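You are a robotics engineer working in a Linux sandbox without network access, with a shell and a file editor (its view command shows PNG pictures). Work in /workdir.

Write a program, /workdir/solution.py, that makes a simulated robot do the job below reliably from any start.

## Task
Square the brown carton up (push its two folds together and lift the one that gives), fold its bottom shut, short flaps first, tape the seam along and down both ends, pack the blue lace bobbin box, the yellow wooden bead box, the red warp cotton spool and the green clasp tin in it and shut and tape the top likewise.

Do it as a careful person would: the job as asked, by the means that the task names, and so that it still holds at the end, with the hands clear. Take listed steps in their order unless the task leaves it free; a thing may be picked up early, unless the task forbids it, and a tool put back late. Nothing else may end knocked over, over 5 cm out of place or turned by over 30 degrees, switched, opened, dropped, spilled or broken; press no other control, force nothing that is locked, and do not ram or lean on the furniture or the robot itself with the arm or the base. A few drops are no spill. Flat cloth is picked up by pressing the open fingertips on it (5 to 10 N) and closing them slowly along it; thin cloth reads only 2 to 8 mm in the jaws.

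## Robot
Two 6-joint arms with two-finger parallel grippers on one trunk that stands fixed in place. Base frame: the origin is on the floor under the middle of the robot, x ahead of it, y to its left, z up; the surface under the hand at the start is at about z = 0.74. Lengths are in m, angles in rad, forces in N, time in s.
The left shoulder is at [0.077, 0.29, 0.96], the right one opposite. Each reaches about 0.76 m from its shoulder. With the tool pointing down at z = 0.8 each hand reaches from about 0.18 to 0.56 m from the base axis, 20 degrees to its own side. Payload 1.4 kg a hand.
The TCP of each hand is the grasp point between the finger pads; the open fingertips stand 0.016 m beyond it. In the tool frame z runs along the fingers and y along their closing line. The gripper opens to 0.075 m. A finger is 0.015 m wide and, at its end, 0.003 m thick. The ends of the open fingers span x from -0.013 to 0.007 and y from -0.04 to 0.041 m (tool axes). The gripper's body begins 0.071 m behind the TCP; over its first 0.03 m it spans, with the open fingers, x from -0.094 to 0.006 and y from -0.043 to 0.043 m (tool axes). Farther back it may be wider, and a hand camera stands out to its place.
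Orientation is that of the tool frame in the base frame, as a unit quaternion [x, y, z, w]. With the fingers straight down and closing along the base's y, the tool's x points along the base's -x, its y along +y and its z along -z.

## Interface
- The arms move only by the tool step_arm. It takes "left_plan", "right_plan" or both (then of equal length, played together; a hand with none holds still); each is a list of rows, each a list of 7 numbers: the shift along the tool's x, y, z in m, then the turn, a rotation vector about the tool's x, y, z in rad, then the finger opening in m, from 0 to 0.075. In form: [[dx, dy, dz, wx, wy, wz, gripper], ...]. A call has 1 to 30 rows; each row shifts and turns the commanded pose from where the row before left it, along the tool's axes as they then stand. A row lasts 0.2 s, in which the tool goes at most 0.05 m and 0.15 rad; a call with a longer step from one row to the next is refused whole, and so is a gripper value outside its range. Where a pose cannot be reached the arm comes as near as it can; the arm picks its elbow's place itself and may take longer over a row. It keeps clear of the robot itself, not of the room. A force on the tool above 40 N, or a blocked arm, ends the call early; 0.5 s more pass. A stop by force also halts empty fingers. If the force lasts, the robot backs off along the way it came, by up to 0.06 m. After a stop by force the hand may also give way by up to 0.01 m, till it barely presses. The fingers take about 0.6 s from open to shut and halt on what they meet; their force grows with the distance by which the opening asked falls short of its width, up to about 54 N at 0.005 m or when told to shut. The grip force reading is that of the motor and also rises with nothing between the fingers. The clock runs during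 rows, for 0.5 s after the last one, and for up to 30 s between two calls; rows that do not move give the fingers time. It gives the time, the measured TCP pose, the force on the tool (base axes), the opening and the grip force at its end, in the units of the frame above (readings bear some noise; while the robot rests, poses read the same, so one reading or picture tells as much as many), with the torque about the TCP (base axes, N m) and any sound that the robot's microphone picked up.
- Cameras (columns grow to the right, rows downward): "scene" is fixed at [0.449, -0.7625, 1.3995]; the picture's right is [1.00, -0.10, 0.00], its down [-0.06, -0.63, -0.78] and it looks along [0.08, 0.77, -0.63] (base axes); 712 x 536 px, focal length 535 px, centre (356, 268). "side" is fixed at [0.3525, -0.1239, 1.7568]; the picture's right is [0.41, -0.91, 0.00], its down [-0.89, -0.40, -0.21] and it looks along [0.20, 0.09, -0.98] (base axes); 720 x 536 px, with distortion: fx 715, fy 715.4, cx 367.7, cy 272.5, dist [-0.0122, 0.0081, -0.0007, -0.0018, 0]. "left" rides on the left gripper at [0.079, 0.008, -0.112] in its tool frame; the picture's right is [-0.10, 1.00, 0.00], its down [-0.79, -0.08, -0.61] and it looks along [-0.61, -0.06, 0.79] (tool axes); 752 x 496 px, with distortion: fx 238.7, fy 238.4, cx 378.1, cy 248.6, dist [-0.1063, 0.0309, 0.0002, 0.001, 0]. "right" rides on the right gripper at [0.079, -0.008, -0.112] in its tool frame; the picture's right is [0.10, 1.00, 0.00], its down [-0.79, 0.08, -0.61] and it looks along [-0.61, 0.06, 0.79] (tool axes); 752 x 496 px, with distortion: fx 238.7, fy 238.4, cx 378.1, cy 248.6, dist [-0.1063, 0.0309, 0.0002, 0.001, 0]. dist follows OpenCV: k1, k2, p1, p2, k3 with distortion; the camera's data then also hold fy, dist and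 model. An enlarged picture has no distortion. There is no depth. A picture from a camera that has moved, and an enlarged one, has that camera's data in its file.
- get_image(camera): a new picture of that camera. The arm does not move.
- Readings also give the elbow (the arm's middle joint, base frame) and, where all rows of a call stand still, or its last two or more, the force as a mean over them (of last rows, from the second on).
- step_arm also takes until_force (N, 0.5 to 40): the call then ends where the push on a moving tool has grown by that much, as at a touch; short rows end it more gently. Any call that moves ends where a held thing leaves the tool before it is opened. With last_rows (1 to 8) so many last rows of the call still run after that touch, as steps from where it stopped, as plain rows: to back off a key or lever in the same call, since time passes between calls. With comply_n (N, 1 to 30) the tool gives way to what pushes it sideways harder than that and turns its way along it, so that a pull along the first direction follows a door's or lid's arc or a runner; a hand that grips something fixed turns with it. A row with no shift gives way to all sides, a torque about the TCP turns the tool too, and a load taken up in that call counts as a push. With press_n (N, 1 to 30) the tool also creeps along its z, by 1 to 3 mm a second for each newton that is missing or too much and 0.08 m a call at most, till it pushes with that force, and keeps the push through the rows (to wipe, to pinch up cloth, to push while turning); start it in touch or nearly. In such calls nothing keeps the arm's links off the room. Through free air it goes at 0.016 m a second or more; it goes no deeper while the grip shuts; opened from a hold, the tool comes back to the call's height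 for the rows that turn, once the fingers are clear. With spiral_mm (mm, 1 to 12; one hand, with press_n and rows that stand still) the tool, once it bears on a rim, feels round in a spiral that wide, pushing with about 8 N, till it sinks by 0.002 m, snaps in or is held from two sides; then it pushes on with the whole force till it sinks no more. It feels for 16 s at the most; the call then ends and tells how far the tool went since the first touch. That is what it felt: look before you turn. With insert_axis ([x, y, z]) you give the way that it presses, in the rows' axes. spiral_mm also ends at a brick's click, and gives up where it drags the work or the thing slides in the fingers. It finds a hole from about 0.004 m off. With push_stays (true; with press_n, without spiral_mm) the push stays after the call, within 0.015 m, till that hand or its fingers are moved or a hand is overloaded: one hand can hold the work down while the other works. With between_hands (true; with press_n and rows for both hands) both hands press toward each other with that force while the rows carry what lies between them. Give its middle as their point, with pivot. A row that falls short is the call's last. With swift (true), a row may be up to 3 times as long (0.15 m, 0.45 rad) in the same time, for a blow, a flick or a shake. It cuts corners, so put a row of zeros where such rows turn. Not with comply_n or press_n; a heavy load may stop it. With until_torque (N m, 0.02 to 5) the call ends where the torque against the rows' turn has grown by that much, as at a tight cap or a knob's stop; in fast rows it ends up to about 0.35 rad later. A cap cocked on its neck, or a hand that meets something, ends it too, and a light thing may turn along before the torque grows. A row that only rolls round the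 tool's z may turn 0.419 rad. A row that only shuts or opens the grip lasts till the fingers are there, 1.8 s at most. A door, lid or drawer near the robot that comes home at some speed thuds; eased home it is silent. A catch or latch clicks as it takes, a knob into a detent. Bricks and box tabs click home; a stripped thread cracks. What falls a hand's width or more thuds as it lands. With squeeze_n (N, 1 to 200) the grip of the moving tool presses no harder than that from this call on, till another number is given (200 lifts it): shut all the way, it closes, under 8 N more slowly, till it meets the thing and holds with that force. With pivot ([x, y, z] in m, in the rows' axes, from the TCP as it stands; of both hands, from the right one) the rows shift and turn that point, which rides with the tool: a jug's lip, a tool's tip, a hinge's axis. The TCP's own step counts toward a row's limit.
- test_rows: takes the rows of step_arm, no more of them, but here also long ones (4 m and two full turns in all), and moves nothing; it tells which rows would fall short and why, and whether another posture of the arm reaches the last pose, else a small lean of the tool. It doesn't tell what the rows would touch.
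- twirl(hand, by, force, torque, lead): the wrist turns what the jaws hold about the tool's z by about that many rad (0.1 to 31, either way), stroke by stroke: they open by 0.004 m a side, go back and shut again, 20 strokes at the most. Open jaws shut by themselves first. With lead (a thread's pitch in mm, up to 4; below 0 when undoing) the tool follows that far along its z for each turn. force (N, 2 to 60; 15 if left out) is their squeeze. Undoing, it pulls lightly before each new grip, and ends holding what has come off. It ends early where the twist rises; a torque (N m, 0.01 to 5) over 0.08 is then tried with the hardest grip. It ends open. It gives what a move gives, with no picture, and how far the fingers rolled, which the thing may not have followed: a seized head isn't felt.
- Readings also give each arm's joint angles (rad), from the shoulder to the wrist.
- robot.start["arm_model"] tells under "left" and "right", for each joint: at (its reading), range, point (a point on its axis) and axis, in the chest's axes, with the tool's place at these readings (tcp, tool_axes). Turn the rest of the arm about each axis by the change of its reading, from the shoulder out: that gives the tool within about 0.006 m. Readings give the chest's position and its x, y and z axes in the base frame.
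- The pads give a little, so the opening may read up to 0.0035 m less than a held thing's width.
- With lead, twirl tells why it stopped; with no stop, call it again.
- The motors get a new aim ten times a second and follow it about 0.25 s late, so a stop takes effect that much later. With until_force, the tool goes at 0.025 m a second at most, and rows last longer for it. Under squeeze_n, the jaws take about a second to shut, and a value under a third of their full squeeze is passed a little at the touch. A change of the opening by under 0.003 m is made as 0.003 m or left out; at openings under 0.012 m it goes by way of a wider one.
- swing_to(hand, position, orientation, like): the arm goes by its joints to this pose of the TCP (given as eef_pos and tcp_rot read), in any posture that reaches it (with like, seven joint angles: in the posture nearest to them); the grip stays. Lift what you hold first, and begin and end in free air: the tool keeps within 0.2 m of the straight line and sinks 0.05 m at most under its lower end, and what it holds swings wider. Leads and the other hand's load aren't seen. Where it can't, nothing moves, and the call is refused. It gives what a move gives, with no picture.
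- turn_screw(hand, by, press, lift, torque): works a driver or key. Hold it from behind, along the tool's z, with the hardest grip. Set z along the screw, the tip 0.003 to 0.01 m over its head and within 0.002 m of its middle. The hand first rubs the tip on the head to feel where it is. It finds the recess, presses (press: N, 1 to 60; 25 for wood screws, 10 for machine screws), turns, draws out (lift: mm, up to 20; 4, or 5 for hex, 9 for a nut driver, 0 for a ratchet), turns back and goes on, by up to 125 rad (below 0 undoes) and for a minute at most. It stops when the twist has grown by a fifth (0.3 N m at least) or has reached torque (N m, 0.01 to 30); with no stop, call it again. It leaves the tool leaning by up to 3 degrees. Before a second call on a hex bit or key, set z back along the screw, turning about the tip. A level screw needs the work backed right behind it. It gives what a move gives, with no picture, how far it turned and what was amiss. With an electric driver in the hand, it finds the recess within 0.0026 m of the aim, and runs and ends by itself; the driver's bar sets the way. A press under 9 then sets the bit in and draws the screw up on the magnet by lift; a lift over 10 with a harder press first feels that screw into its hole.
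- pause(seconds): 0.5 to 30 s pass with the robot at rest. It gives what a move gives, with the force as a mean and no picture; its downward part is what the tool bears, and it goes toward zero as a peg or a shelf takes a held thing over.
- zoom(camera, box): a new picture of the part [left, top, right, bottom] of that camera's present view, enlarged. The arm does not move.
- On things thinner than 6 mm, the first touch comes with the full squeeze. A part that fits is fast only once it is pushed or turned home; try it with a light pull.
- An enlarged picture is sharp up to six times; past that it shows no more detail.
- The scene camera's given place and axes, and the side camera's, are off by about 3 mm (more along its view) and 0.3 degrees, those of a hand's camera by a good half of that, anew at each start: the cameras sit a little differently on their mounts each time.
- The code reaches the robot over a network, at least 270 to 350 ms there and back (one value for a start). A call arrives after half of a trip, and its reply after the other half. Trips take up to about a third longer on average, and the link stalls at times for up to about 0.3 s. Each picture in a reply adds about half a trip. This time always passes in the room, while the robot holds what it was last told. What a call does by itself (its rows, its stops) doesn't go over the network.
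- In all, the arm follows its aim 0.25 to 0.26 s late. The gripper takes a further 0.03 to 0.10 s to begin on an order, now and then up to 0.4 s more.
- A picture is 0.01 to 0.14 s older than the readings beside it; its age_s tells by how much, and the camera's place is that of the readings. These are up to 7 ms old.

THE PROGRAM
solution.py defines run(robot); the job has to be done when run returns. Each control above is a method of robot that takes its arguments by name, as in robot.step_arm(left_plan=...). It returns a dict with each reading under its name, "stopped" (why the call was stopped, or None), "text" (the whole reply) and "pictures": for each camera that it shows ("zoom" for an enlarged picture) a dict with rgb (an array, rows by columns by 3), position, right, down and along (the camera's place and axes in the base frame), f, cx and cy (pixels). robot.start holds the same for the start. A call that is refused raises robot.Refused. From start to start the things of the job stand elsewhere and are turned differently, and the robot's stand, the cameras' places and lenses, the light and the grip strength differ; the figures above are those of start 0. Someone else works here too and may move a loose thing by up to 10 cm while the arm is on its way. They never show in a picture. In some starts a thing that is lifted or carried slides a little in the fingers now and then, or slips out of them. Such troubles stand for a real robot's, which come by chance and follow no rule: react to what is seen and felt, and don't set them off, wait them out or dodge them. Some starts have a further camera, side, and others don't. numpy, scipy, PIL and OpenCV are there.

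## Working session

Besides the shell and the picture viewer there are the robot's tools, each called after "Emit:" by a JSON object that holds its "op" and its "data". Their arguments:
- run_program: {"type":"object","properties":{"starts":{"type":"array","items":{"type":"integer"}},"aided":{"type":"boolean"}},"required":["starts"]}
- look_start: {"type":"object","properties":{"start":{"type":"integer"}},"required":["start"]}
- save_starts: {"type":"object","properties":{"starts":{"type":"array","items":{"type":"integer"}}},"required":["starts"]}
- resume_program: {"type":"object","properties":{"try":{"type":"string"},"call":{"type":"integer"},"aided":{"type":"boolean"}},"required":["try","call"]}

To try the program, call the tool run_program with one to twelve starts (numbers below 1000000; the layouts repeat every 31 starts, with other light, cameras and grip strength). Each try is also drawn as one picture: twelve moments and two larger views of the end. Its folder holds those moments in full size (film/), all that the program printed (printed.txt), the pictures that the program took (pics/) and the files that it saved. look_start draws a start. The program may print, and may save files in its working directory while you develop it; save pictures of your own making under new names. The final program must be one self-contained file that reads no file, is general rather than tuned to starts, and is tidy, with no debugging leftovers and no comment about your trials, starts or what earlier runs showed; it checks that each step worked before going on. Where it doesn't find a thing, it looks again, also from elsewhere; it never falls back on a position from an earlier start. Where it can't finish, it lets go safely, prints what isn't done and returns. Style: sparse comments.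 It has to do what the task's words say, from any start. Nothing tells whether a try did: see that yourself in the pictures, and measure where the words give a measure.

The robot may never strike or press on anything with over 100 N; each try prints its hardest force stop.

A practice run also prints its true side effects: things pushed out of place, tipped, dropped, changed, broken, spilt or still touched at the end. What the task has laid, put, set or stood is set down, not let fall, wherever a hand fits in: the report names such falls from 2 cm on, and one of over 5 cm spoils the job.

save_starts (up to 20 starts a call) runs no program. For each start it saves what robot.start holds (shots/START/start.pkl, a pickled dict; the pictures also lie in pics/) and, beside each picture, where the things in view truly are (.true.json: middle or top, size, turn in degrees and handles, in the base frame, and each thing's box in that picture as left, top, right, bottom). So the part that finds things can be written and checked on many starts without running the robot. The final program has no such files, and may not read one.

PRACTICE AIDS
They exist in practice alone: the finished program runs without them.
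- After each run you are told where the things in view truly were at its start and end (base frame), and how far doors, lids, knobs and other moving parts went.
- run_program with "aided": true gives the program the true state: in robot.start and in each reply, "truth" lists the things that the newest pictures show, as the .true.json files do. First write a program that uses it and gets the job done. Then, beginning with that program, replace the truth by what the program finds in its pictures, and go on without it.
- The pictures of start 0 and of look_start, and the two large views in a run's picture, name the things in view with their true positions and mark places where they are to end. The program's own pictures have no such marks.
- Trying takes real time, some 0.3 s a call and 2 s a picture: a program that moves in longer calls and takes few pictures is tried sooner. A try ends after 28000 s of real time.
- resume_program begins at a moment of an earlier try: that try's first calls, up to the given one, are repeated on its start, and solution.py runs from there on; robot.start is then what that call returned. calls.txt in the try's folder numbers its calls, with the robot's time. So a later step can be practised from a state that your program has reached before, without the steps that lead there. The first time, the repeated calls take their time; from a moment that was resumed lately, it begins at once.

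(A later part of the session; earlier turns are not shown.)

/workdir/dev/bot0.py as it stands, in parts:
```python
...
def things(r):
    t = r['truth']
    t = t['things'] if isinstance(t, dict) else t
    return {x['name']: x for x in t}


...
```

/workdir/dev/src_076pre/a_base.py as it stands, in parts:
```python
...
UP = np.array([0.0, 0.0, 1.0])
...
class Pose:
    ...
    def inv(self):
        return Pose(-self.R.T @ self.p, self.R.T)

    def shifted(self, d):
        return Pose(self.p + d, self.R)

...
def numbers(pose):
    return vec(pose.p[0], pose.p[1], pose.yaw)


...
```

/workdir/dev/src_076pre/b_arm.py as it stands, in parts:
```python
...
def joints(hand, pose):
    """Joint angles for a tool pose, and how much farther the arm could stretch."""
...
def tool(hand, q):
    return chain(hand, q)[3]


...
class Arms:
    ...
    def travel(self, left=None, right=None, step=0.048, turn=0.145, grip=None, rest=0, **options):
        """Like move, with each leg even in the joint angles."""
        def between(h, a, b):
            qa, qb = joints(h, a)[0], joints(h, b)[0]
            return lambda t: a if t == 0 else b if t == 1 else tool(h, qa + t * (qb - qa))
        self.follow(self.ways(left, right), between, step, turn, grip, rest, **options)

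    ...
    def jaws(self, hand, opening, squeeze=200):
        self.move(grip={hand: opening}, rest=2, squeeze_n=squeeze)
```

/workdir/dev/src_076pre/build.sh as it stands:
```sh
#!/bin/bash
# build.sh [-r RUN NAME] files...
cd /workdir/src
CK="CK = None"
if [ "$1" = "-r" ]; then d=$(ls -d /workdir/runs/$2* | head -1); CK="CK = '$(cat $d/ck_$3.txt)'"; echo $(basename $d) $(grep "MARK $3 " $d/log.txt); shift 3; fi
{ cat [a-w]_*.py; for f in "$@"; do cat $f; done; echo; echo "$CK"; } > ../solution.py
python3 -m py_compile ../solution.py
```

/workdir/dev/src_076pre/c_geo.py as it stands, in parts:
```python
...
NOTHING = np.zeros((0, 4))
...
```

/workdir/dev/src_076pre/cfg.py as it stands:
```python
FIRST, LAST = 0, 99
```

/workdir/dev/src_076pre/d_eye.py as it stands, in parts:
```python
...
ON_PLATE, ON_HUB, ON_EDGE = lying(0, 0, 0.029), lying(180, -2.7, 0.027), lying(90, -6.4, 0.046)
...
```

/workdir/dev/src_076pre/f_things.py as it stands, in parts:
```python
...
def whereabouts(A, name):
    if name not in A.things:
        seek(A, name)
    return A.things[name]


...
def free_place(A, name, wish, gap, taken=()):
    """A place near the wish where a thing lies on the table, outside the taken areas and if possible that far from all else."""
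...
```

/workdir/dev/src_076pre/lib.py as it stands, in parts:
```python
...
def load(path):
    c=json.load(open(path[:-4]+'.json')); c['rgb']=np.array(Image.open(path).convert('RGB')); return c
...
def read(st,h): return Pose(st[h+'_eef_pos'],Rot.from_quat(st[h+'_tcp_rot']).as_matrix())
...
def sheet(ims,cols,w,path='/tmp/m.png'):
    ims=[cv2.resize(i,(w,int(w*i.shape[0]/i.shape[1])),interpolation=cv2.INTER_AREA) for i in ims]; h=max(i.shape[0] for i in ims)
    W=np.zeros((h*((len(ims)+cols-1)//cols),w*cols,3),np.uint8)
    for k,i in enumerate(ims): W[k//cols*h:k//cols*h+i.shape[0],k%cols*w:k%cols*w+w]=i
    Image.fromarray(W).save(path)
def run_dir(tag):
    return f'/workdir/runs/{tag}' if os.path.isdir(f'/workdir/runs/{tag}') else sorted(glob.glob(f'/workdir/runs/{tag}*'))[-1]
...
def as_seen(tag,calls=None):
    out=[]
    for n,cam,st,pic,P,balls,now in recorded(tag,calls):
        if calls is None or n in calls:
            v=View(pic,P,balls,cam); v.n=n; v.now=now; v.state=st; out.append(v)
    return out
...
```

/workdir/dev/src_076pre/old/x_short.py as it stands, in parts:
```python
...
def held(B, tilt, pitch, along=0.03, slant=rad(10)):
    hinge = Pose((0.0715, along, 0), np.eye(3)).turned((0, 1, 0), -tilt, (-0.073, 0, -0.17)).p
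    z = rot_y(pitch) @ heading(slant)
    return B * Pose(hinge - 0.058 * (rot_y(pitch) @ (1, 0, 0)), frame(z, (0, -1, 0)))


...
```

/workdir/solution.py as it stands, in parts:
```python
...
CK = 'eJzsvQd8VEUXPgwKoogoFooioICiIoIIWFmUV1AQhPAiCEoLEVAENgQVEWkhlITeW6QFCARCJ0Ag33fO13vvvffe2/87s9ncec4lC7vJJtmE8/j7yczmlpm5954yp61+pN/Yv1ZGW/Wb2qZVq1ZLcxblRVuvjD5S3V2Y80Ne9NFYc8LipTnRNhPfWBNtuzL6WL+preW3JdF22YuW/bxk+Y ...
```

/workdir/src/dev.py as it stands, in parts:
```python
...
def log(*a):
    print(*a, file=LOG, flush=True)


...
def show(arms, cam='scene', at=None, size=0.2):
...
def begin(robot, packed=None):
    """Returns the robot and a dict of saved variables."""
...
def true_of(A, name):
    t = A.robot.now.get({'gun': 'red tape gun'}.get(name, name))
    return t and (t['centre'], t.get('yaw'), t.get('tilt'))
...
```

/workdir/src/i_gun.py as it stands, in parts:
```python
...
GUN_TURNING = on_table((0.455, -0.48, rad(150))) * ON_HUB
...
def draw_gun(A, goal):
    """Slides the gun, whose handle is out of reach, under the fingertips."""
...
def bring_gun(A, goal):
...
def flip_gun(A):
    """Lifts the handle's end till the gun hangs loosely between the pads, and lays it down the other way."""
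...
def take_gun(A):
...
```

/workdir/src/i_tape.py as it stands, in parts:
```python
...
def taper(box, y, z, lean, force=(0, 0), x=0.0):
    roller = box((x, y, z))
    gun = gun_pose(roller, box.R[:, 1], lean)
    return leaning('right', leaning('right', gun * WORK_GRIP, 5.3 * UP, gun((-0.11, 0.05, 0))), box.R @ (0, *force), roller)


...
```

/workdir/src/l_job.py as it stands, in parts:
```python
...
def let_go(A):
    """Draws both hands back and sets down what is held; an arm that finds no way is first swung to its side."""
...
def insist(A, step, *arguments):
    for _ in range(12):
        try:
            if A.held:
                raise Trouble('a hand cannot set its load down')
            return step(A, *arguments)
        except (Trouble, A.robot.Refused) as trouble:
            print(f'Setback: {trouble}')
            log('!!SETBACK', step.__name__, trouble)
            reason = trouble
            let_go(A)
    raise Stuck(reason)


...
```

```bash
cd /workdir/src; cat > x_gun.py <<'EOF'
def run(robot):
    A, S = begin(robot, CK)
    rng = np.random.default_rng(int(abs(robot.start['left_eef_pos'][0]) * 1e5))
    def step(f, *a):
        log('==== STEP', f.__name__, A.state['time'])
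        try:
            insist(A, f, *a)
        except Stuck as e:
            log('STUCK', e)
            raise
        finally:
            show(A, 'right')
            log('   gun', 'gun' in A.things and (numbers(A.things['gun']), A.things['gun'].R[2, 2]), true_of(A, 'gun'))
    def draw(A):
        draw_gun(A, A.things['gun'].shifted((0.08, 0.02, 0)))
        draw_gun(A, A.things['gun'].shifted((-0.08, -0.02, 0)))
    def overturn(A):
        if whereabouts(A, 'gun').R[2, 2] > 0.5:
            bring_gun(A, free_place(A, 'gun', GUN_TURNING * ON_HUB.inv(), 0.03))
            flip_gun(A)
    def drop(A):
        take_gun(A)
        box = Pose(A.taping.p + 0.168 * UP, A.taping.R)
        goal = taper(box, -0.17, -0.04, 0, x=-0.03)
        t = rng.uniform(0.1, 1)
        log('   drop at', t)
        qa, qb = joints('right', A.cmd['right'])[0], joints('right', goal)[0]
        A.travel(right=tool('right', qa + t * (qb - qa)))
        A.held.clear(); A.things.pop('gun'); A.load['right'] = NOTHING
        A.jaws('right', 0.04)
        let_go(A)
        whereabouts(A, 'gun')
    try:
        step(get_ready); step(clear_table)
        A.home = A.home or A.things['gun']
        step(draw); step(overturn); step(put_back)
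        for _ in range(3):
            step(drop); step(put_back)
    except Stuck:
        pass
EOF
sed -i 's/for _ in range(12):/for _ in range(3): #/' l_job.py; ./build.sh dev.py x_gun.py cfg.py; sed -i 's/for _ in range(3): #/for _ in range(12):/' l_job.py
```

```text
(no output)
```

Emit:
{"op": "run_program", "data": {"starts": [31,33,44], "aided": true}}

```text
start 31: the program ran to its end; ended at 582 s after 345 calls; force stops 0; side effects: none; picture: runs/078_start31/film.png
truly, at the start (base frame, m): brown carton middle [0.512, -0.134, 0.741], turned -60.0 degrees; blue lace bobbin box middle [0.439, 0.221, 0.754], turned -117.0 degrees; brown carton inside top [0.474, -0.157, 0.813], turned -60.0 degrees; yellow wooden bead box middle [0.544, 0.144, 0.758], turned -2.0 degrees; red warp cotton spool middle [0.566, 0.259, 0.761], turned 95.0 degrees; green clasp tin middle [0.684, -0.053, 0.757], turned -70.0 degrees; brown carton left bottom flap middle [0.426, -0.149, 0.747], turned to 0.0 degrees (shut 90.0, open 0.0); brown carton front bottom flap middle [0.439, -0.177, 0.741], turned to 0.0 degrees (shut 90.0, open 0.0); brown carton left wall middle [0.497, -0.108, 0.747], turned to 2.0 degrees (shut 90.0, open 0.0); brown carton left top flap middle [0.568, -0.067, 0.747], turned to 0.0 degrees (shut 90.0, open 0.0); brown carton back bottom flap middle [0.509, -0.298, 0.75], turned to 0.0 degrees (shut 90.0, open 0.0); brown carton front top flap middle [0.586, -0.091, 0.741], turned to 0.0 degrees (shut 90.0, open 0.0); brown carton right bottom flap middle [0.527, -0.322, 0.744], turned to -0.0 degrees (shut 90.0, open 0.0); brown carton back wall middle [0.583, -0.255, 0.75], turned to 178.0 degrees (shut 90.0, open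 0.0); brown carton right wall middle [0.598, -0.281, 0.744], turned to 2.0 degrees (shut 90.0, open 0.0); brown carton back top flap middle [0.657, -0.212, 0.75], turned to 0.0 degrees (shut 90.0, open 0.0)
truly, at the end (base frame, m): brown carton middle [0.513, -0.128, 0.741], turned -62.0 degrees; blue lace bobbin box middle [0.439, 0.221, 0.754], turned -117.0 degrees; brown carton inside top [0.474, -0.149, 0.813], turned -62.0 degrees; yellow wooden bead box middle [0.544, 0.144, 0.758], turned -2.0 degrees; red warp cotton spool middle [0.566, 0.259, 0.761], turned 95.0 degrees; green clasp tin middle [0.684, -0.053, 0.757], turned -70.0 degrees; door lever middle [0.189, 0.522, 1.021], turned to -0.0 degrees (shut 0.0, open 40.0); red tape gun middle [0.524, -0.521, 0.769], turned 91.0 degrees; brown carton back bottom flap middle [0.504, -0.292, 0.75], turned to 0.4 degrees (shut 90.0, open 0.0); brown carton right bottom flap middle [0.521, -0.317, 0.744], turned to 0.0 degrees (shut 90.0, open 0.0); brown carton back wall middle [0.579, -0.251, 0.75], turned to 178.0 degrees (shut 90.0, open 0.0); brown carton right wall middle [0.593, -0.278, 0.744], turned to 2.0 degrees (shut 90.0, open 0.0); brown carton front bottom flap middle [0.438, -0.168, 0.742], turned to 0.2 degrees (shut 90.0, open 0.0); brown carton left bottom flap middle [0.427, -0.14, 0.747], turned to -0.0 degrees (shut 90.0, open 0.0)
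truly, parts that move: brown carton left bottom flap turns from 90 (shut) to 0 (open) degrees: 0 at the start, 0 to 0 on the way, -0 at the end; brown carton front bottom flap turns from 90 (shut) to 0 (open) degrees: 0 at the start, 0 to 0.2 on the way, 0.2 at the end; brown carton left wall turns from 90 (shut) to 0 (open) degrees: 2 at the start, 2 to 2 on the way, 2 at the end; brown carton left top flap turns from 90 (shut) to 0 (open) degrees: 0 at the start, 0 to 0.1 on the way, 0.1 at the end; brown carton back bottom flap turns from 90 (shut) to 0 (open) degrees: 0 at the start, 0 to 0.4 on the way, 0.4 at the end; brown carton front top flap turns from 90 (shut) to 0 (open) degrees: 0 at the start, 0 to 0 on the way, -0 at the end; brown carton right bottom flap turns from 90 (shut) to 0 (open) degrees: -0 at the start, -0 to -0 on the way, 0 at the end; brown carton back wall turns from 90 (shut) to 0 (open) degrees: 178 at the start, 178 to 178 on the way, 178 at the end
Setback: the tape gun does not come to its place
Setback: the tape gun does not come to its place
Setback: the tape gun does not come to its place

start 33: the program ran to its end; ended at 265 s after 157 calls; force stops 0; side effects: none; picture: runs/078_start33/film.png
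truly, at the start (base frame, m): brown carton middle [0.417, -0.023, 0.741], turned -127.0 degrees; blue lace bobbin box middle [0.315, 0.297, 0.754], turned 145.0 degrees; brown carton inside top [0.381, 0.003, 0.813], turned -127.0 degrees; yellow wooden bead box middle [0.545, 0.171, 0.758], turned -116.0 degrees; red warp cotton spool middle [0.425, 0.178, 0.761], turned 88.0 degrees; green clasp tin middle [0.479, 0.269, 0.757], turned -60.0 degrees; brown carton back bottom flap middle [0.265, -0.085, 0.75], turned to 0.0 degrees (shut 90.0, open 0.0); brown carton right bottom flap middle [0.249, -0.111, 0.744], turned to -0.0 degrees (shut 90.0, open 0.0); brown carton back wall middle [0.333, -0.136, 0.75], turned to 178.0 degrees (shut 90.0, open 0.0); brown carton front bottom flap middle [0.348, 0.027, 0.741], turned to 0.0 degrees (shut 90.0, open 0.0); brown carton right wall middle [0.315, -0.16, 0.744], turned to 2.0 degrees (shut 90.0, open 0.0); brown carton left bottom flap middle [0.369, 0.05, 0.747], turned to 0.0 degrees (shut 90.0, open 0.0); brown carton left wall middle [0.434, 0.001, 0.747], turned to 2.0 degrees (shut 90.0, open 0.0); brown carton back top flap middle [0.402, -0.187, 0.75], turned to 0.0 degrees (shut 90.0, open 0.0); brown carton right top flap middle [0.381, -0.209, 0.744], turned to -0.0 degrees (shut 90.0, open 0.0); brown carton front top flap middle [0.485, -0.074, 0.741], turned to 0.0 degrees (shut 90.0, open 0.0)
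truly, at the end (base frame, m): brown carton middle [0.417, -0.023, 0.741], turned -127.0 degrees; blue lace bobbin box middle [0.315, 0.297, 0.754], turned 145.0 degrees; brown carton inside top [0.381, 0.003, 0.813], turned -127.0 degrees; yellow wooden bead box middle [0.545, 0.171, 0.758], turned -116.0 degrees; red warp cotton spool middle [0.425, 0.178, 0.761], turned 88.0 degrees; green clasp tin middle [0.479, 0.269, 0.757], turned -60.0 degrees; red tape gun middle [0.457, -0.48, 0.769], turned 148.0 degrees; brown carton left bottom flap middle [0.369, 0.05, 0.747], turned to 0.0 degrees (shut 90.0, open 0.0); brown carton front bottom flap middle [0.348, 0.027, 0.741], turned to 0.0 degrees (shut 90.0, open 0.0); brown carton right top flap middle [0.381, -0.209, 0.744], turned to -0.0 degrees (shut 90.0, open 0.0); brown carton back top flap middle [0.402, -0.187, 0.75], turned to 0.0 degrees (shut 90.0, open 0.0); brown carton left wall middle [0.434, 0.001, 0.747], turned to 2.0 degrees (shut 90.0, open 0.0); brown carton right wall middle [0.315, -0.16, 0.744], turned to 2.0 degrees (shut 90.0, open 0.0); door lever middle [0.089, 0.622, 1.021], turned to -0.0 degrees (shut 0.0, open 40.0); brown carton left top flap middle [0.5, -0.048, 0.747], turned to 0.0 degrees (shut 90.0, open 0.0); brown carton back wall middle [0.333, -0.136, 0.75], turned to 178.0 degrees (shut 90.0, open 0.0)
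truly, parts that move: brown carton back bottom flap turns from 90 (shut) to 0 (open) degrees: 0 at the start, 0 to 0 on the way, 0 at the end; brown carton right bottom flap turns from 90 (shut) to 0 (open) degrees: -0 at the start, -0 to -0 on the way, -0 at the end; brown carton back wall turns from 90 (shut) to 0 (open) degrees: 178 at the start, 178 to 178 on the way, 178 at the end; brown carton front bottom flap turns from 90 (shut) to 0 (open) degrees: 0 at the start, 0 to 0 on the way, 0 at the end; brown carton right wall turns from 90 (shut) to 0 (open) degrees: 2 at the start, 2 to 2 on the way, 2 at the end; brown carton left bottom flap turns from 90 (shut) to 0 (open) degrees: 0 at the start, 0 to 0 on the way, 0 at the end; brown carton left wall turns from 90 (shut) to 0 (open) degrees: 2 at the start, 2 to 2 on the way, 2 at the end; brown carton back top flap turns from 90 (shut) to 0 (open) degrees: 0 at the start, 0 to 0 on the way, 0 at the end
Setback: -22 is not a number from 0 to 712
Setback: -20 is not a number from 0 to 712
Setback: -18 is not a number from 0 to 712

start 44: the program ran to its end; ended at 426 s after 253 calls; force stops 0; side effects: none; picture: runs/078_start44/film.png
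truly, at the start (base frame, m): brown carton middle [0.484, -0.016, 0.741], turned -96.0 degrees; blue lace bobbin box middle [0.739, 0.235, 0.754], turned -136.0 degrees; brown carton inside top [0.44, -0.012, 0.813], turned -96.0 degrees; yellow wooden bead box middle [0.546, 0.38, 0.758], turned 141.0 degrees; red warp cotton spool middle [0.361, 0.244, 0.761], turned 152.0 degrees; green clasp tin middle [0.569, 0.167, 0.757], turned -127.0 degrees; brown carton front bottom flap middle [0.399, -0.008, 0.741], turned to 0.0 degrees (shut 90.0, open 0.0); brown carton left bottom flap middle [0.406, 0.022, 0.747], turned to 0.0 degrees (shut 90.0, open 0.0); brown carton back bottom flap middle [0.385, -0.147, 0.75], turned to 0.0 degrees (shut 90.0, open 0.0); brown carton right bottom flap middle [0.386, -0.177, 0.744], turned to -0.0 degrees (shut 90.0, open 0.0); brown carton left wall middle [0.487, 0.014, 0.747], turned to 2.0 degrees (shut 90.0, open 0.0); brown carton back wall middle [0.47, -0.155, 0.75], turned to 178.0 degrees (shut 90.0, open 0.0); brown carton right wall middle [0.468, -0.185, 0.744], turned to 2.0 degrees (shut 90.0, open 0.0); brown carton left top flap middle [0.569, 0.006, 0.747], turned to 0.0 degrees (shut 90.0, open 0.0); brown carton front top flap middle [0.569, -0.024, 0.741], turned to 0.0 degrees (shut 90.0, open 0.0); brown carton back top flap middle [0.556, -0.164, 0.75], turned to 0.0 degrees (shut 90.0, open 0.0)
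truly, at the end (base frame, m): brown carton middle [0.479, 0.05, 0.741], turned -91.0 degrees; blue lace bobbin box middle [0.739, 0.235, 0.754], turned -136.0 degrees; brown carton inside top [0.435, 0.051, 0.813], turned -91.0 degrees; yellow wooden bead box middle [0.546, 0.38, 0.758], turned 141.0 degrees; red warp cotton spool middle [0.361, 0.244, 0.761], turned 152.0 degrees; green clasp tin middle [0.569, 0.169, 0.758], turned -127.0 degrees; red tape gun middle [0.486, -0.507, 0.789], turned 171.0 degrees; door lever middle [0.189, 0.622, 1.021], turned to -0.0 degrees (shut 0.0, open 40.0); brown carton left bottom flap middle [0.398, 0.082, 0.747], turned to 0.0 degrees (shut 90.0, open 0.0); brown carton front bottom flap middle [0.394, 0.052, 0.742], turned to 0.1 degrees (shut 90.0, open 0.0); brown carton left wall middle [0.48, 0.08, 0.747], turned to 2.0 degrees (shut 90.0, open 0.0); brown carton left top flap middle [0.562, 0.078, 0.747], turned to 0.0 degrees (shut 90.0, open 0.0)
truly, parts that move: brown carton front bottom flap turns from 90 (shut) to 0 (open) degrees: 0 at the start, 0 to 0.1 on the way, 0.1 at the end; brown carton left bottom flap turns from 90 (shut) to 0 (open) degrees: 0 at the start, 0 to 0 on the way, 0 at the end; brown carton back bottom flap turns from 90 (shut) to 0 (open) degrees: 0 at the start, 0 to 0 on the way, 0 at the end; brown carton right bottom flap turns from 90 (shut) to 0 (open) degrees: -0 at the start, -0 to -0 on the way, -0 at the end; brown carton left wall turns from 90 (shut) to 0 (open) degrees: 2 at the start, 2 to 2 on the way, 2 at the end; brown carton back wall turns from 90 (shut) to 0 (open) degrees: 178 at the start, 178 to 178 on the way, 178 at the end; brown carton right wall turns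 from 90 (shut) to 0 (open) degrees: 2 at the start, 2 to 2 on the way, 2 at the end; brown carton left top flap turns from 90 (shut) to 0 (open) degrees: 0 at the start, 0 to 0 on the way, 0 at the end
Setback: the tape gun has slid in the fingers
Setback: the tape gun does not lie on its back plate
Setback: the gun has moved
Setback: the gun has moved
```

```bash
cd /workdir/runs; for s in 31 44; do echo ---- $s; grep -v "^#\|spots\|find gun .* 0\.[0-3]\|PIC" 078_start$s/log.txt | sed -n '/STEP draw/,$p' | cut -c1-150; done
```

```text
---- 31
==== STEP draw 63.6
   find gun [ 0.4899 -0.5057  0.9985] 1 0.87 216
   find gun [ 0.4164 -0.5267  1.0236] 1 0.84 158
   gun (array([ 0.4164, -0.5267,  1.0236]), np.float64(0.9999999999999998)) ([0.418, -0.526, 0.769], 58.0, 0)
==== STEP overturn 94.5
   shift 1 [ 0.4164 -0.5267  1.0236] [ 0.455 -0.48   2.618] 19 8
   spot gun [ 0.4164 -0.5267  1.0236] [ 0.4159 -0.5265  1.0306] 0.76 112 ([0.418, -0.526, 0.769], 58.0, 0)
   spot gun [ 0.455 -0.48   2.618] [ 0.4572 -0.4769  2.6113] 0.78 114 ([0.458, -0.477, 0.769], 149.0, 0)
   spot gun [ 0.4572 -0.4769  2.6113] [ 0.4587 -0.4779  2.6108] 0.69 99 ([0.458, -0.477, 0.769], 149.0, 0)
   find gun [ 0.4356 -0.4593 -0.545 ] -1 0.64 164
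   gun (array([ 0.4356, -0.4593, -0.545 ]), np.float64(-0.9988898749619697)) ([0.438, -0.457, 0.767], -30.0, 176)
==== STEP put_back 152.4
   shift 1 [ 0.4356 -0.4593 -0.545 ] [ 0.4562 -0.4807  2.618 ] 18 -47
   shift 0.75 [ 0.4356 -0.4593 -0.545 ] [ 0.4562 -0.5107 -2.8851] 3 -17
   shift 0.5 [ 0.4356 -0.4593 -0.545 ] [ 0.4262 -0.5407 -2.1051] 0 8
   spot gun [ 0.4356 -0.4593 -0.545 ] [ 0.4355 -0.4551 -0.5373] 0.47 59 ([0.438, -0.457, 0.767], -30.0, 176)
   spot gun [ 0.4262 -0.5407 -2.1051] [ 0.4239 -0.5474 -2.0174] 0.49 61 ([0.423, -0.545, 0.767], -116.0, 176)
   shift 1 [ 0.4239 -0.5474 -2.0174] [ 0.4562 -0.4807  2.618 ] 19 8
   spot gun [ 0.4239 -0.5474 -2.0174] [ 0.4206 -0.5458 -2.0347] 0.63 85 ([0.423, -0.545, 0.767], -116.0, 176)
   spot gun [ 0.4562 -0.4807  2.618 ] [ 0.46   -0.4795  2.6189] 0.64 85 ([0.46, -0.48, 0.767], 151.0, 176)
   spot gun [ 0.46   -0.4795  2.6189] [ 0.4614 -0.4787  2.6127] 0.51 61 ([0.46, -0.48, 0.767], 151.0, 176)
   find gun [ 0.4391 -0.4664 -0.5093] 1 0.84 225
   shift 1 [ 0.4391 -0.4664 -0.5093] [ 0.5233 -0.5232  0.1494] 2 8
   spot gun [ 0.4391 -0.4664 -0.5093] [ 0.4357 -0.468  -0.5409] 0.58 74 ([0.438, -0.465, 0.769], -30.0, 0)
   spot gun [ 0.5233 -0.5232  0.1494] [ 0.5212 -0.5228  0.1561] 0.54 72 ([0.523, -0.521, 0.769], 8.0, 0)
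   gun (array([ 0.5212, -0.5228,  0.1561]), np.float64(0.9999999999999998)) ([0.523, -0.521, 0.769], 8.0, 0)
==== STEP drop 255.8
   shift 1 [ 0.5212 -0.5228  0.1561] [ 0.43   -0.53    1.0123] 2 8
   spot gun [ 0.5212 -0.5228  0.1561] [ 0.522  -0.5209  0.1614] 0.6 83 ([0.523, -0.521, 0.769], 8.0, 0)
   spot gun [ 0.43   -0.53    1.0123] [ 0.4282 -0.5289  1.0108] 0.55 76 ([0.432, -0.528, 0.769], 57.0, 0)
   spot gun [ 0.4282 -0.5289  1.0108] [ 0.4282 -0.53    1.0101] 0.65 111 ([0.432, -0.528, 0.769], 57.0, 0)
   seat 0.997 17446.0
   drop at 0.3739230102522749
   find gun [ 0.6308 -0.4903  1.5973] 1 0.84 199
   gun (array([ 0.6308, -0.4903,  1.5973]), np.float64(1.0)) None
==== STEP put_back 304.6
   shift 1 [ 0.6308 -0.4903  1.5973] [ 0.5233 -0.5232  0.1494] 3 -48
   shift 0.75 [ 0.6308 -0.4903  1.5973] [ 0.5233 -0.5232  0.5114] 3 -48
   shift 0.5 [ 0.6308 -0.4903  1.5973] [ 0.5233 -0.5382  0.8734] 3 -48
   shift 0.25 [ 0.6308 -0.4903  1.5973] [ 0.5233 -0.5232  1.2353] 3 -48
   find gun [ 0.5252 -0.5235  1.6041] 1 0.79 139
   shift 1 [ 0.5252 -0.5235  1.6041] [ 0.5233 -0.5232  0.1494] 3 -10
   shift 0.75 [ 0.5252 -0.5235  1.6041] [ 0.5233 -0.5232  0.5131] 3 -10
   shift 0.5 [ 0.5252 -0.5235  1.6041] [ 0.5233 -0.5382  0.8768] 1 -12
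   shift 0.25 [ 0.5252 -0.5235  1.6041] [ 0.5233 -0.5232  1.2405] 3 -9
   find gun [ 0.5237 -0.5237  1.611 ] 1 0.82 177
   shift 1 [ 0.5237 -0.5237  1.611 ] [ 0.5233 -0.5232  0.1494] 3 -10
   shift 0.75 [ 0.5237 -0.5237  1.611 ] [ 0.5233 -0.5232  0.5148] 3 -10
   shift 0.5 [ 0.5237 -0.5237  1.611 ] [ 0.5233 -0.5382  0.8802] 1 -12
   shift 0.25 [ 0.5237 -0.5237  1.611 ] [ 0.5233 -0.5232  1.2456] 3 -9
   find gun [ 0.5226 -0.523   1.6081] 1 0.83 178
   shift 1 [ 0.5226 -0.523   1.6081] [ 0.5233 -0.5232  0.1494] 3 -9
   shift 0.75 [ 0.5226 -0.523   1.6081] [ 0.5233 -0.5232  0.5141] 3 -10
   shift 0.5 [ 0.5226 -0.523   1.6081] [ 0.5233 -0.5382  0.8788] 21 -11
   shift 0.25 [ 0.5226 -0.523   1.6081] [ 0.5233 -0.5232  1.2435] 3 -9
   find gun [ 0.5228 -0.523   1.6092] 1 0.83 179
   shift 1 [ 0.5228 -0.523   1.6092] [ 0.5233 -0.5232  0.1494] 3 -9
   shift 0.75 [ 0.5228 -0.523   1.6092] [ 0.5233 -0.5232  0.5144] 3 -10
   shift 0.5 [ 0.5228 -0.523   1.6092] [ 0.5233 -0.5382  0.8793] 21 -12
   shift 0.25 [ 0.5228 -0.523   1.6092] [ 0.5233 -0.5232  1.2443] 3 -9
   find gun [ 0.5228 -0.523   1.6094] 1 0.83 179
   shift 1 [ 0.5228 -0.523   1.6094] [ 0.5233 -0.5232  0.1494] 3 -9
   shift 0.75 [ 0.5228 -0.523   1.6094] [ 0.5233 -0.5232  0.5144] 3 -10
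   shift 0.5 [ 0.5228 -0.523   1.6094] [ 0.5233 -0.5382  0.8794] 21 -12
   shift 0.25 [ 0.5228 -0.523   1.6094] [ 0.5233 -0.5232  1.2444] 3 -9
   find gun [ 0.5229 -0.5231  1.6096] 1 0.83 178
!!SETBACK put_back the tape gun does not come to its place
   shift 1 [ 0.5229 -0.5231  1.6096] [ 0.5233 -0.5232  0.1494] 3 -9
   shift 0.75 [ 0.5229 -0.5231  1.6096] [ 0.5233 -0.5232  0.5145] 3 -10
   shift 0.5 [ 0.5229 -0.5231  1.6096] [ 0.5233 -0.5382  0.8795] 21 -12
   shift 0.25 [ 0.5229 -0.5231  1.6096] [ 0.5233 -0.5232  1.2445] 3 -9
   find gun [ 0.523  -0.5231  1.6086] 1 0.83 179
   shift 1 [ 0.523  -0.5231  1.6086] [ 0.5233 -0.5232  0.1494] 3 -9
   shift 0.75 [ 0.523  -0.5231  1.6086] [ 0.5233 -0.5232  0.5142] 3 -10
   shift 0.5 [ 0.523  -0.5231  1.6086] [ 0.5233 -0.5382  0.879 ] 21 -12
   shift 0.25 [ 0.523  -0.5231  1.6086] [ 0.5233 -0.5232  1.2438] 3 -9
   find gun [ 0.5232 -0.5229  1.6083] 1 0.84 180
   shift 1 [ 0.5232 -0.5229  1.6083] [ 0.5233 -0.5232  0.1494] 3 -9
   shift 0.75 [ 0.5232 -0.5229  1.6083] [ 0.5233 -0.5232  0.5142] 3 -10
   shift 0.5 [ 0.5232 -0.5229  1.6083] [ 0.5233 -0.5382  0.8789] 1 -12
   shift 0.25 [ 0.5232 -0.5229  1.6083] [ 0.5233 -0.5232  1.2436] 3 -9
   find gun [ 0.5231 -0.5231  1.6076] 1 0.83 179
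   shift 1 [ 0.5231 -0.5231  1.6076] [ 0.5233 -0.5232  0.1494] 3 -9
   shift 0.75 [ 0.5231 -0.5231  1.6076] [ 0.5233 -0.5232  0.514 ] 3 -10
   shift 0.5 [ 0.5231 -0.5231  1.6076] [ 0.5233 -0.5382  0.8785] 1 -12
   shift 0.25 [ 0.5231 -0.5231  1.6076] [ 0.5233 -0.5232  1.243 ] 3 -9
   find gun [ 0.5231 -0.5232  1.6081] 1 0.83 179
   shift 1 [ 0.5231 -0.5232  1.6081] [ 0.5233 -0.5232  0.1494] 3 -10
   shift 0.75 [ 0.5231 -0.5232  1.6081] [ 0.5233 -0.5232  0.5141] 3 -10
   shift 0.5 [ 0.5231 -0.5232  1.6081] [ 0.5233 -0.5382  0.8787] 1 -12
   shift 0.25 [ 0.5231 -0.5232  1.6081] [ 0.5233 -0.5232  1.2434] 3 -9
   find gun [ 0.5232 -0.5232  1.6078] 1 0.83 179
   shift 1 [ 0.5232 -0.5232  1.6078] [ 0.5233 -0.5232  0.1494] 3 -10
   shift 0.75 [ 0.5232 -0.5232  1.6078] [ 0.5233 -0.5232  0.514 ] 3 -10
   shift 0.5 [ 0.5232 -0.5232  1.6078] [ 0.5233 -0.5382  0.8786] 1 -12
   shift 0.25 [ 0.5232 -0.5232  1.6078] [ 0.5233 -0.5232  1.2432] 3 -9
   find gun [ 0.5234 -0.5232  1.6085] 1 0.83 179
!!SETBACK put_back the tape gun does not come to its place
   shift 1 [ 0.5234 -0.5232  1.6085] [ 0.5233 -0.5232  0.1494] 3 -10
   shift 0.75 [ 0.5234 -0.5232  1.6085] [ 0.5233 -0.5232  0.5142] 3 -10
   shift 0.5 [ 0.5234 -0.5232  1.6085] [ 0.5233 -0.5382  0.879 ] 1 -12
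   shift 0.25 [ 0.5234 -0.5232  1.6085] [ 0.5233 -0.5232  1.2437] 3 -9
   find gun [ 0.5232 -0.5232  1.6089] 1 0.83 178
   shift 1 [ 0.5232 -0.5232  1.6089] [ 0.5233 -0.5232  0.1494] 3 -10
   shift 0.75 [ 0.5232 -0.5232  1.6089] [ 0.5233 -0.5232  0.5143] 3 -10
   shift 0.5 [ 0.5232 -0.5232  1.6089] [ 0.5233 -0.5382  0.8792] 1 -12
   shift 0.25 [ 0.5232 -0.5232  1.6089] [ 0.5233 -0.5232  1.244 ] 3 -9
   find gun [ 0.5232 -0.5233  1.6075] 1 0.82 177
   shift 1 [ 0.5232 -0.5233  1.6075] [ 0.5233 -0.5232  0.1494] 3 -10
   shift 0.75 [ 0.5232 -0.5233  1.6075] [ 0.5233 -0.5232  0.514 ] 3 -10
   shift 0.5 [ 0.5232 -0.5233  1.6075] [ 0.5233 -0.5382  0.8785] 1 -12
   shift 0.25 [ 0.5232 -0.5233  1.6075] [ 0.5233 -0.5232  1.243 ] 3 -9
   find gun [ 0.5233 -0.5232  1.6073] 1 0.84 180
   shift 1 [ 0.5233 -0.5232  1.6073] [ 0.5233 -0.5232  0.1494] 3 -10
   shift 0.75 [ 0.5233 -0.5232  1.6073] [ 0.5233 -0.5232  0.5139] 3 -10
   shift 0.5 [ 0.5233 -0.5232  1.6073] [ 0.5233 -0.5382  0.8784] 1 -12
   shift 0.25 [ 0.5233 -0.5232  1.6073] [ 0.5233 -0.5232  1.2429] 3 -9
   find gun [ 0.5234 -0.5233  1.6093] 1 0.83 179
   shift 1 [ 0.5234 -0.5233  1.6093] [ 0.5233 -0.5232  0.1494] 3 -10
   shift 0.75 [ 0.5234 -0.5233  1.6093] [ 0.5233 -0.5232  0.5144] 3 -10
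   shift 0.5 [ 0.5234 -0.5233  1.6093] [ 0.5233 -0.5382  0.8794] 1 -12
   shift 0.25 [ 0.5234 -0.5233  1.6093] [ 0.5233 -0.5232  1.2444] 3 -9
   find gun [ 0.5227 -0.5228  1.6078] 1 0.83 179
   shift 1 [ 0.5227 -0.5228  1.6078] [ 0.5233 -0.5232  0.1494] 3 -9
   shift 0.75 [ 0.5227 -0.5228  1.6078] [ 0.5233 -0.5232  0.514 ] 3 -10
   shift 0.5 [ 0.5227 -0.5228  1.6078] [ 0.5233 -0.5382  0.8786] 21 -11
   shift 0.25 [ 0.5227 -0.5228  1.6078] [ 0.5233 -0.5232  1.2432] 3 -9
   find gun [ 0.5229 -0.523   1.6073] 1 0.83 178
!!SETBACK put_back the tape gun does not come to its place
STUCK the tape gun does not come to its place
   gun (array([ 0.5229, -0.523 ,  1.6073]), np.float64(1.0)) ([0.524, -0.521, 0.769], 91.0, 0)
---- 44
==== STEP draw 64.8
   find gun [ 0.5225 -0.4956  1.0031] 1 0.86 178
   find gun [ 0.4454 -0.5181  1.0451] 1 0.82 156
   gun (array([ 0.4454, -0.5181,  1.0451]), np.float64(1.0)) ([0.444, -0.519, 0.769], 59.0, 0)
==== STEP overturn 96.0
   shift 1 [ 0.4454 -0.5181  1.0451] [ 0.47  -0.495  2.618] 19 8
   spot gun [ 0.4454 -0.5181  1.0451] [ 0.4455 -0.5209  1.0444] 0.77 113 ([0.444, -0.519, 0.769], 59.0, 0)
   spot gun [ 0.47  -0.495  2.618] [ 0.4656 -0.493   2.6172] 0.74 110 ([0.462, -0.493, 0.769], 149.0, 0)
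   spot gun [ 0.4656 -0.493   2.6172] [ 0.4647 -0.4954  2.6134] 0.71 101 ([0.462, -0.493, 0.769], 149.0, 0)
   find gun [ 0.4433 -0.4795 -0.5455] -1 0.72 129
   gun (array([ 0.4433, -0.4795, -0.5455]), np.float64(-0.99888987496197)) ([0.444, -0.481, 0.767], -30.0, 176)
==== STEP put_back 154.9
   shift 1 [ 0.4433 -0.4795 -0.5455] [ 0.4712 -0.4807  2.618 ] 18 -52
   shift 0.75 [ 0.4433 -0.4795 -0.5455] [ 0.4712 -0.4957 -2.8853] 3 -18
   shift 0.5 [ 0.4433 -0.4795 -0.5455] [ 0.4712 -0.4807 -2.1053] 0 8
   spot gun [ 0.4433 -0.4795 -0.5455] [ 0.4445 -0.4783 -0.5343] 0.52 64 ([0.444, -0.481, 0.767], -30.0, 176)
   spot gun [ 0.4712 -0.4807 -2.1053] [ 0.4741 -0.4844 -2.1045] 0.49 60 ([0.469, -0.484, 0.767], -120.0, 176)
   shift 1 [ 0.4741 -0.4844 -2.1045] [ 0.4712 -0.4807  2.618 ] 19 8
   spot gun [ 0.4741 -0.4844 -2.1045] [ 0.4708 -0.4822 -2.1095] 0.67 89 ([0.469, -0.484, 0.767], -120.0, 176)
   spot gun [ 0.4712 -0.4807  2.618 ] [ 0.4736 -0.4843  2.6147] 0.62 83 ([0.469, -0.485, 0.767], 151.0, 176)
   spot gun [ 0.4736 -0.4843  2.6147] [ 0.4736 -0.4861  2.6114] 0.53 64 ([0.469, -0.485, 0.767], 151.0, 176)
   find gun [ 0.454  -0.4778 -0.5226] 1 0.85 152
   shift 1 [ 0.454  -0.4778 -0.5226] [ 0.5296 -0.4208 -0.1375] 0 8
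   spot gun [ 0.454  -0.4778 -0.5226] [ 0.4531 -0.4815 -0.5272] 0.54 69 ([0.451, -0.48, 0.769], -31.0, 0)
   spot gun [ 0.5296 -0.4208 -0.1375] [ 0.527  -0.4227 -0.1312] 0.51 68 ([0.525, -0.424, 0.769], -8.0, 0)
   gun (array([ 0.527 , -0.4227, -0.1312]), np.float64(0.9999999999999997)) ([0.525, -0.424, 0.769], -8.0, 0)
==== STEP drop 257.5
   shift 1 [ 0.527  -0.4227 -0.1312] [ 0.475  -0.515   1.0123] 0 8
   spot gun [ 0.527  -0.4227 -0.1312] [ 0.527  -0.4219 -0.1247] 0.57 78 ([0.525, -0.424, 0.769], -8.0, 0)
   spot gun [ 0.475  -0.515   1.0123] [ 0.4746 -0.5159  1.0074] 0.51 69 ([0.474, -0.516, 0.769], 58.0, 0)
   spot gun [ 0.4746 -0.5159  1.0074] [ 0.4748 -0.5178  1.0182] 0.69 117 ([0.474, -0.516, 0.769], 58.0, 0)
   seat 0.9 16381.5
!!SETBACK drop the tape gun has slid in the fingers
   spot gun [ 0.4748 -0.5178  1.0182] [ 0.4777 -0.5111  1.0178] 0.67 109 ([0.477, -0.51, 0.769], 57.0, 0)
   seat 0.997 18276.5
   drop at 0.634193551166352
   find gun [ 0.5372 -0.4143  2.1688] 0 0.63 122
   gun (array([ 0.5372, -0.4143,  2.1688]), np.float64(2.2066080499718505e-16)) ([0.563, -0.402, 0.789], 126.0, 90)
==== STEP put_back 338.7
   find gun [ 0.497  -0.4664  2.5983] 0 0.53 91
!!SETBACK put_back the tape gun does not lie on its back plate
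   find gun [ 0.4876 -0.5284 -2.9755] -1 0.41 72
   shift 1 [ 0.4876 -0.5284 -2.9755] [ 0.4712 -0.4807  2.618 ] 21 6
   spot gun [ 0.4876 -0.5284 -2.9755] [ 0.4824 -0.5398 -2.9869] 0.06 6 ([0.486, -0.507, 0.789], 171.0, 90)
   find gun [ 0.4897 -0.5269 -2.9985] -1 0.41 71
!!SETBACK put_back the gun has moved
   shift 1 [ 0.4897 -0.5269 -2.9985] [ 0.4712 -0.4807  2.618 ] 21 5
   spot gun [ 0.4897 -0.5269 -2.9985] [ 0.4811 -0.5299 -3.0584] 0.08 10 ([0.486, -0.507, 0.789], 171.0, 90)
   find gun [ 0.4892 -0.5258 -2.9979] -1 0.41 71
!!SETBACK put_back the gun has moved
STUCK the gun has moved
   gun (array([ 0.4892, -0.5258, -2.9979]), np.float64(-0.9988898749619699)) ([0.486, -0.507, 0.789], 171.0, 90)
```

View /workdir/runs/078_start31/film.png

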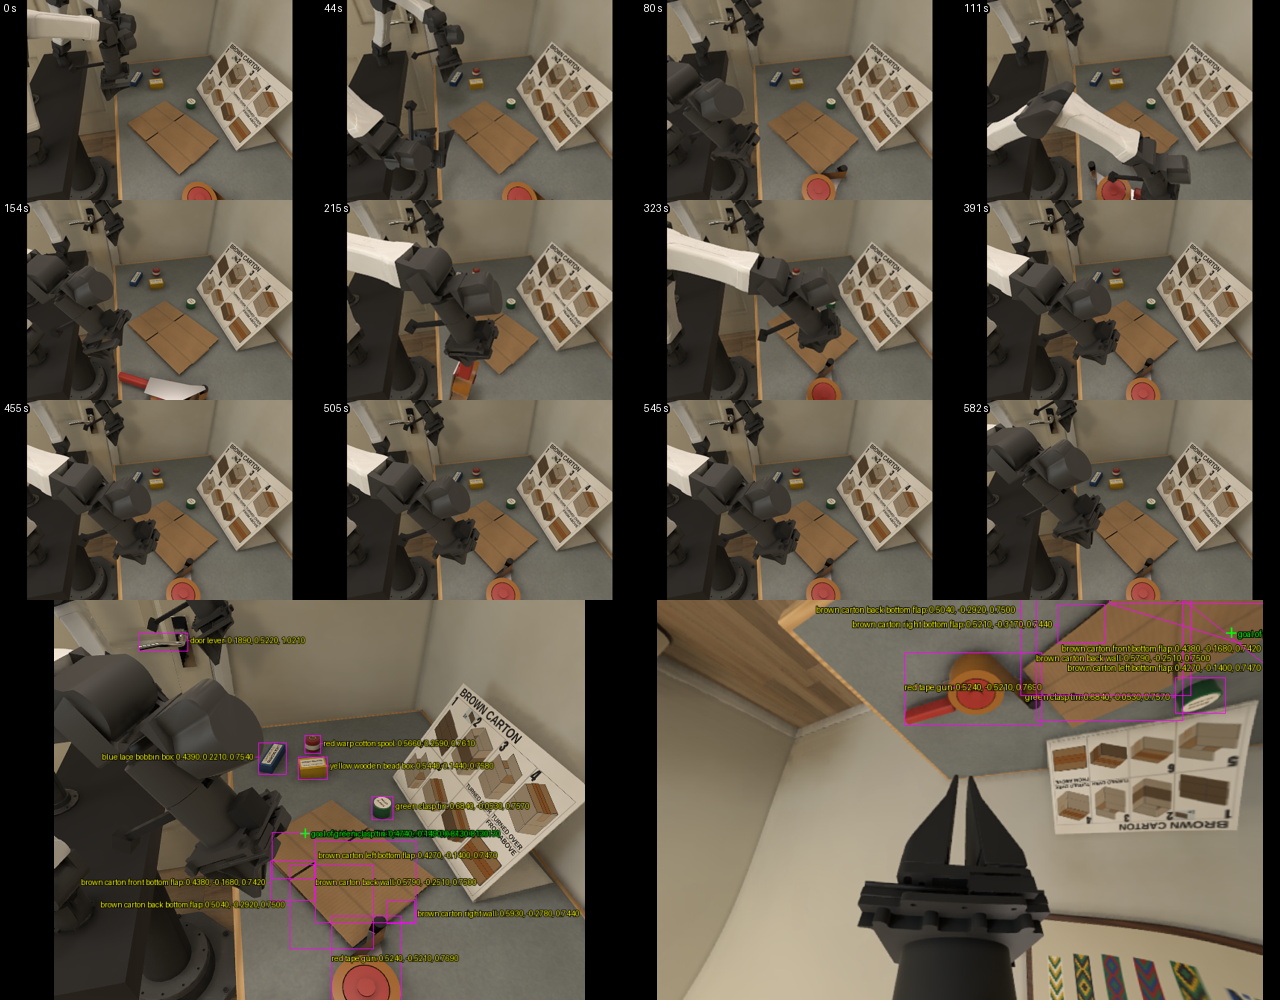

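```bash
cd /workdir/runs; grep -n "STEP put_back 338" -A60 078_start44/log.txt | grep -v "^[0-9]*-#.* l " | cut -c1-170 | head -48; cat > /tmp/t.py <<'EOF'
exec(open('/workdir/src/lib.py').read())
V=pickle.load(open(run_dir('078_start44')+'/views.pkl','rb'))
print([(v[0],v[1]) for v in V[-26:]])
ns=[v[0] for v in V[-26:]]
vs=as_seen('078_start44',ns)
sheet([v.rgb.astype(np.uint8) for v in vs if v.name in('right','scene')][:9],3,560)
EOF
python3 /tmp/t.py
```

```text
240:==== STEP put_back 338.7
241-#200 t347 r [585 -337 908] e[-2 0 2|0 -0 0] F[-8 0 -2] o0.0 
242-#201 t351 r [501 -400 906] e[1 -0 -2|0 0 0] F[0 0 -1] o0.0 
244-#203 t355 r [396 -379 1036] e[0 1 -1|-0 1 0] F[3 -1 2] o0.0 
245-   spots [(array([ 0.505, -0.46 ]), np.float64(0.61)), (array([ 0.56 , -0.455]), np.float64(0.59)), (array([ 0.7  , -0.515]), np.float64(0.51)), (array([0.33, 0.29]),
246-   spots [(array([ 0.565, -0.46 ]), np.float64(0.68)), (array([ 0.66 , -0.545]), np.float64(0.55)), (array([0.405, 0.295]), np.float64(0.28)), (array([0.335, 0.215]),
247-   spots [(array([ 0.57 , -0.455]), np.float64(0.68)), (array([ 0.665, -0.52 ]), np.float64(0.52)), (array([0.39, 0.36]), np.float64(0.28)), (array([0.345, 0.145]), n
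248-   find gun [ 0.5108 -0.4653  2.6087] 1 0.21 40
249-   find gun [ 0.5667 -0.4604  1.9586] 1 0.17 33
250-   find gun [ 0.6989 -0.5069 -0.2934] 1 0.15 28
251-   find gun [ 0.5735 -0.4572  2.5449] -1 0.2 35
252-   find gun [ 0.6494 -0.543  -0.4192] -1 0.17 30
253-   find gun [0.4011 0.2798 1.0657] -1 0.1 20
254-   find gun [ 0.5275 -0.4845  2.5877] 0 0.27 44
255-   find gun [ 0.6656 -0.4949 -0.4433] 0 0.22 37
256-   find gun [0.3798 0.3779 1.2548] 0 0.11 27
257-#208 t361 r [353 -288 974] e[2 1 2|0 0 0] F[2 -0 1] o0.0 
259-   spots [(array([ 0.52 , -0.465]), np.float64(0.61)), (array([ 0.7  , -0.505]), np.float64(0.45)), (array([0.33, 0.22]), np.float64(0.28)), (array([0.245, 0.255]), n
260-   spots [(array([ 0.525, -0.465]), np.float64(0.73)), (array([ 0.66 , -0.545]), np.float64(0.45)), (array([0.41, 0.21]), np.float64(0.29)), (array([0.325, 0.285]), n
261-   spots [(array([ 0.53 , -0.455]), np.float64(0.75)), (array([ 0.695, -0.52 ]), np.float64(0.47)), (array([ 0.755, -0.23 ]), np.float64(0.31)), (array([ 0.755, -0.15
262-   find gun [ 0.524  -0.4622  2.5774] 1 0.25 47
263-   find gun [ 0.6963 -0.4985 -0.2091] 1 0.17 32
264-   find gun [ 0.3401  0.2119 -2.6881] 1 0.07 15
265-   find gun [ 0.5257 -0.4641  2.886 ] -1 0.33 58
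266-   find gun [ 0.6612 -0.5312 -0.2103] -1 0.21 37
267-   find gun [ 0.4053  0.2125 -0.4625] -1 0.06 15
268-   find gun [ 0.497  -0.4664  2.5983] 0 0.53 91
269-   find gun [ 0.7027 -0.4909 -0.2071] 0 0.2 34
270-   find gun [ 0.7223 -0.2338  1.5368] 0 0.12 24
271-!!SETBACK put_back the tape gun does not lie on its back plate
274-#217 t372 r [354 -287 976] e[2 1 2|-0 -0 0] F[-2 -1 -1] o7.9 
275-#218 t374 r [330 -286 1050] e[1 2 -0|-0 -0 0] F[1 -1 -2] o7.9 
276-#220 t377 r [511 -374 908] e[-2 -1 -0|0 -0 -0] F[-7 2 -2] o0.0 
277-#221 t382 r [457 -467 908] e[-1 1 -1|0 0 -0] F[7 -4 1] o0.0 
279-#223 t386 r [360 -417 1037] e[-1 -2 -0|0 0 -1] F[2 -1 2] o0.0 
280-   spots [(array([ 0.53 , -0.555]), np.float64(0.82)), (array([ 0.66 , -0.505]), np.float64(0.57)), (array([0.33 , 0.215]), np.float64(0.29)), (array([0.33, 0.29]), n
281-   spots [(array([ 0.495, -0.54 ]), np.float64(0.86)), (array([ 0.675, -0.53 ]), np.float64(0.58)), (array([0.405, 0.295]), np.float64(0.29)), (array([0.325, 0.195]),
282-   spots [(array([ 0.52 , -0.555]), np.float64(1.01)), (array([ 0.665, -0.51 ]), np.float64(0.61)), (array([0.39, 0.36]), np.float64(0.28)), (array([0.345, 0.145]), n
283-   find gun [ 0.5347 -0.5516 -2.8639] 1 0.24 46
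284-   find gun [ 0.6517 -0.4952  0.1132] 1 0.24 50
285-   find gun [ 0.3313  0.2203 -2.7604] 1 0.1 18
286-   find gun [ 0.4876 -0.5284 -2.9755] -1 0.41 72
287-   find gun [ 0.6585 -0.5305  0.1772] -1 0.31 52
288-   find gun [0.4038 0.2844 1.0519] -1 0.09 20
289-   find gun [ 0.5175 -0.5722 -2.9707] 0 0.3 54
290-   find gun [ 0.658  -0.4801  0.2139] 0 0.27 46
291-   find gun [0.3622 0.378  1.3958] 0 0.1 24
292-   shift 1 [ 0.4876 -0.5284 -2.9755] [ 0.4712 -0.4807  2.618 ] 21 6
[(195, 'left'), (196, 'right'), (197, 'scene'), (198, 'side'), (204, 'left'), (205, 'right'), (206, 'scene'), (207, 'side'), (210, 'left'), (211, 'right'), (212, 'scene'), (213, 'side'), (224, 'left'), (225, 'right'), (226, 'scene'), (227, 'side'), (229, 'right'), (231, 'left'), (232, 'right'), (233, 'scene'), (234, 'side'), (241, 'right'), (244, 'left'), (245, 'right'), (246, 'scene'), (247, 'side')]
```

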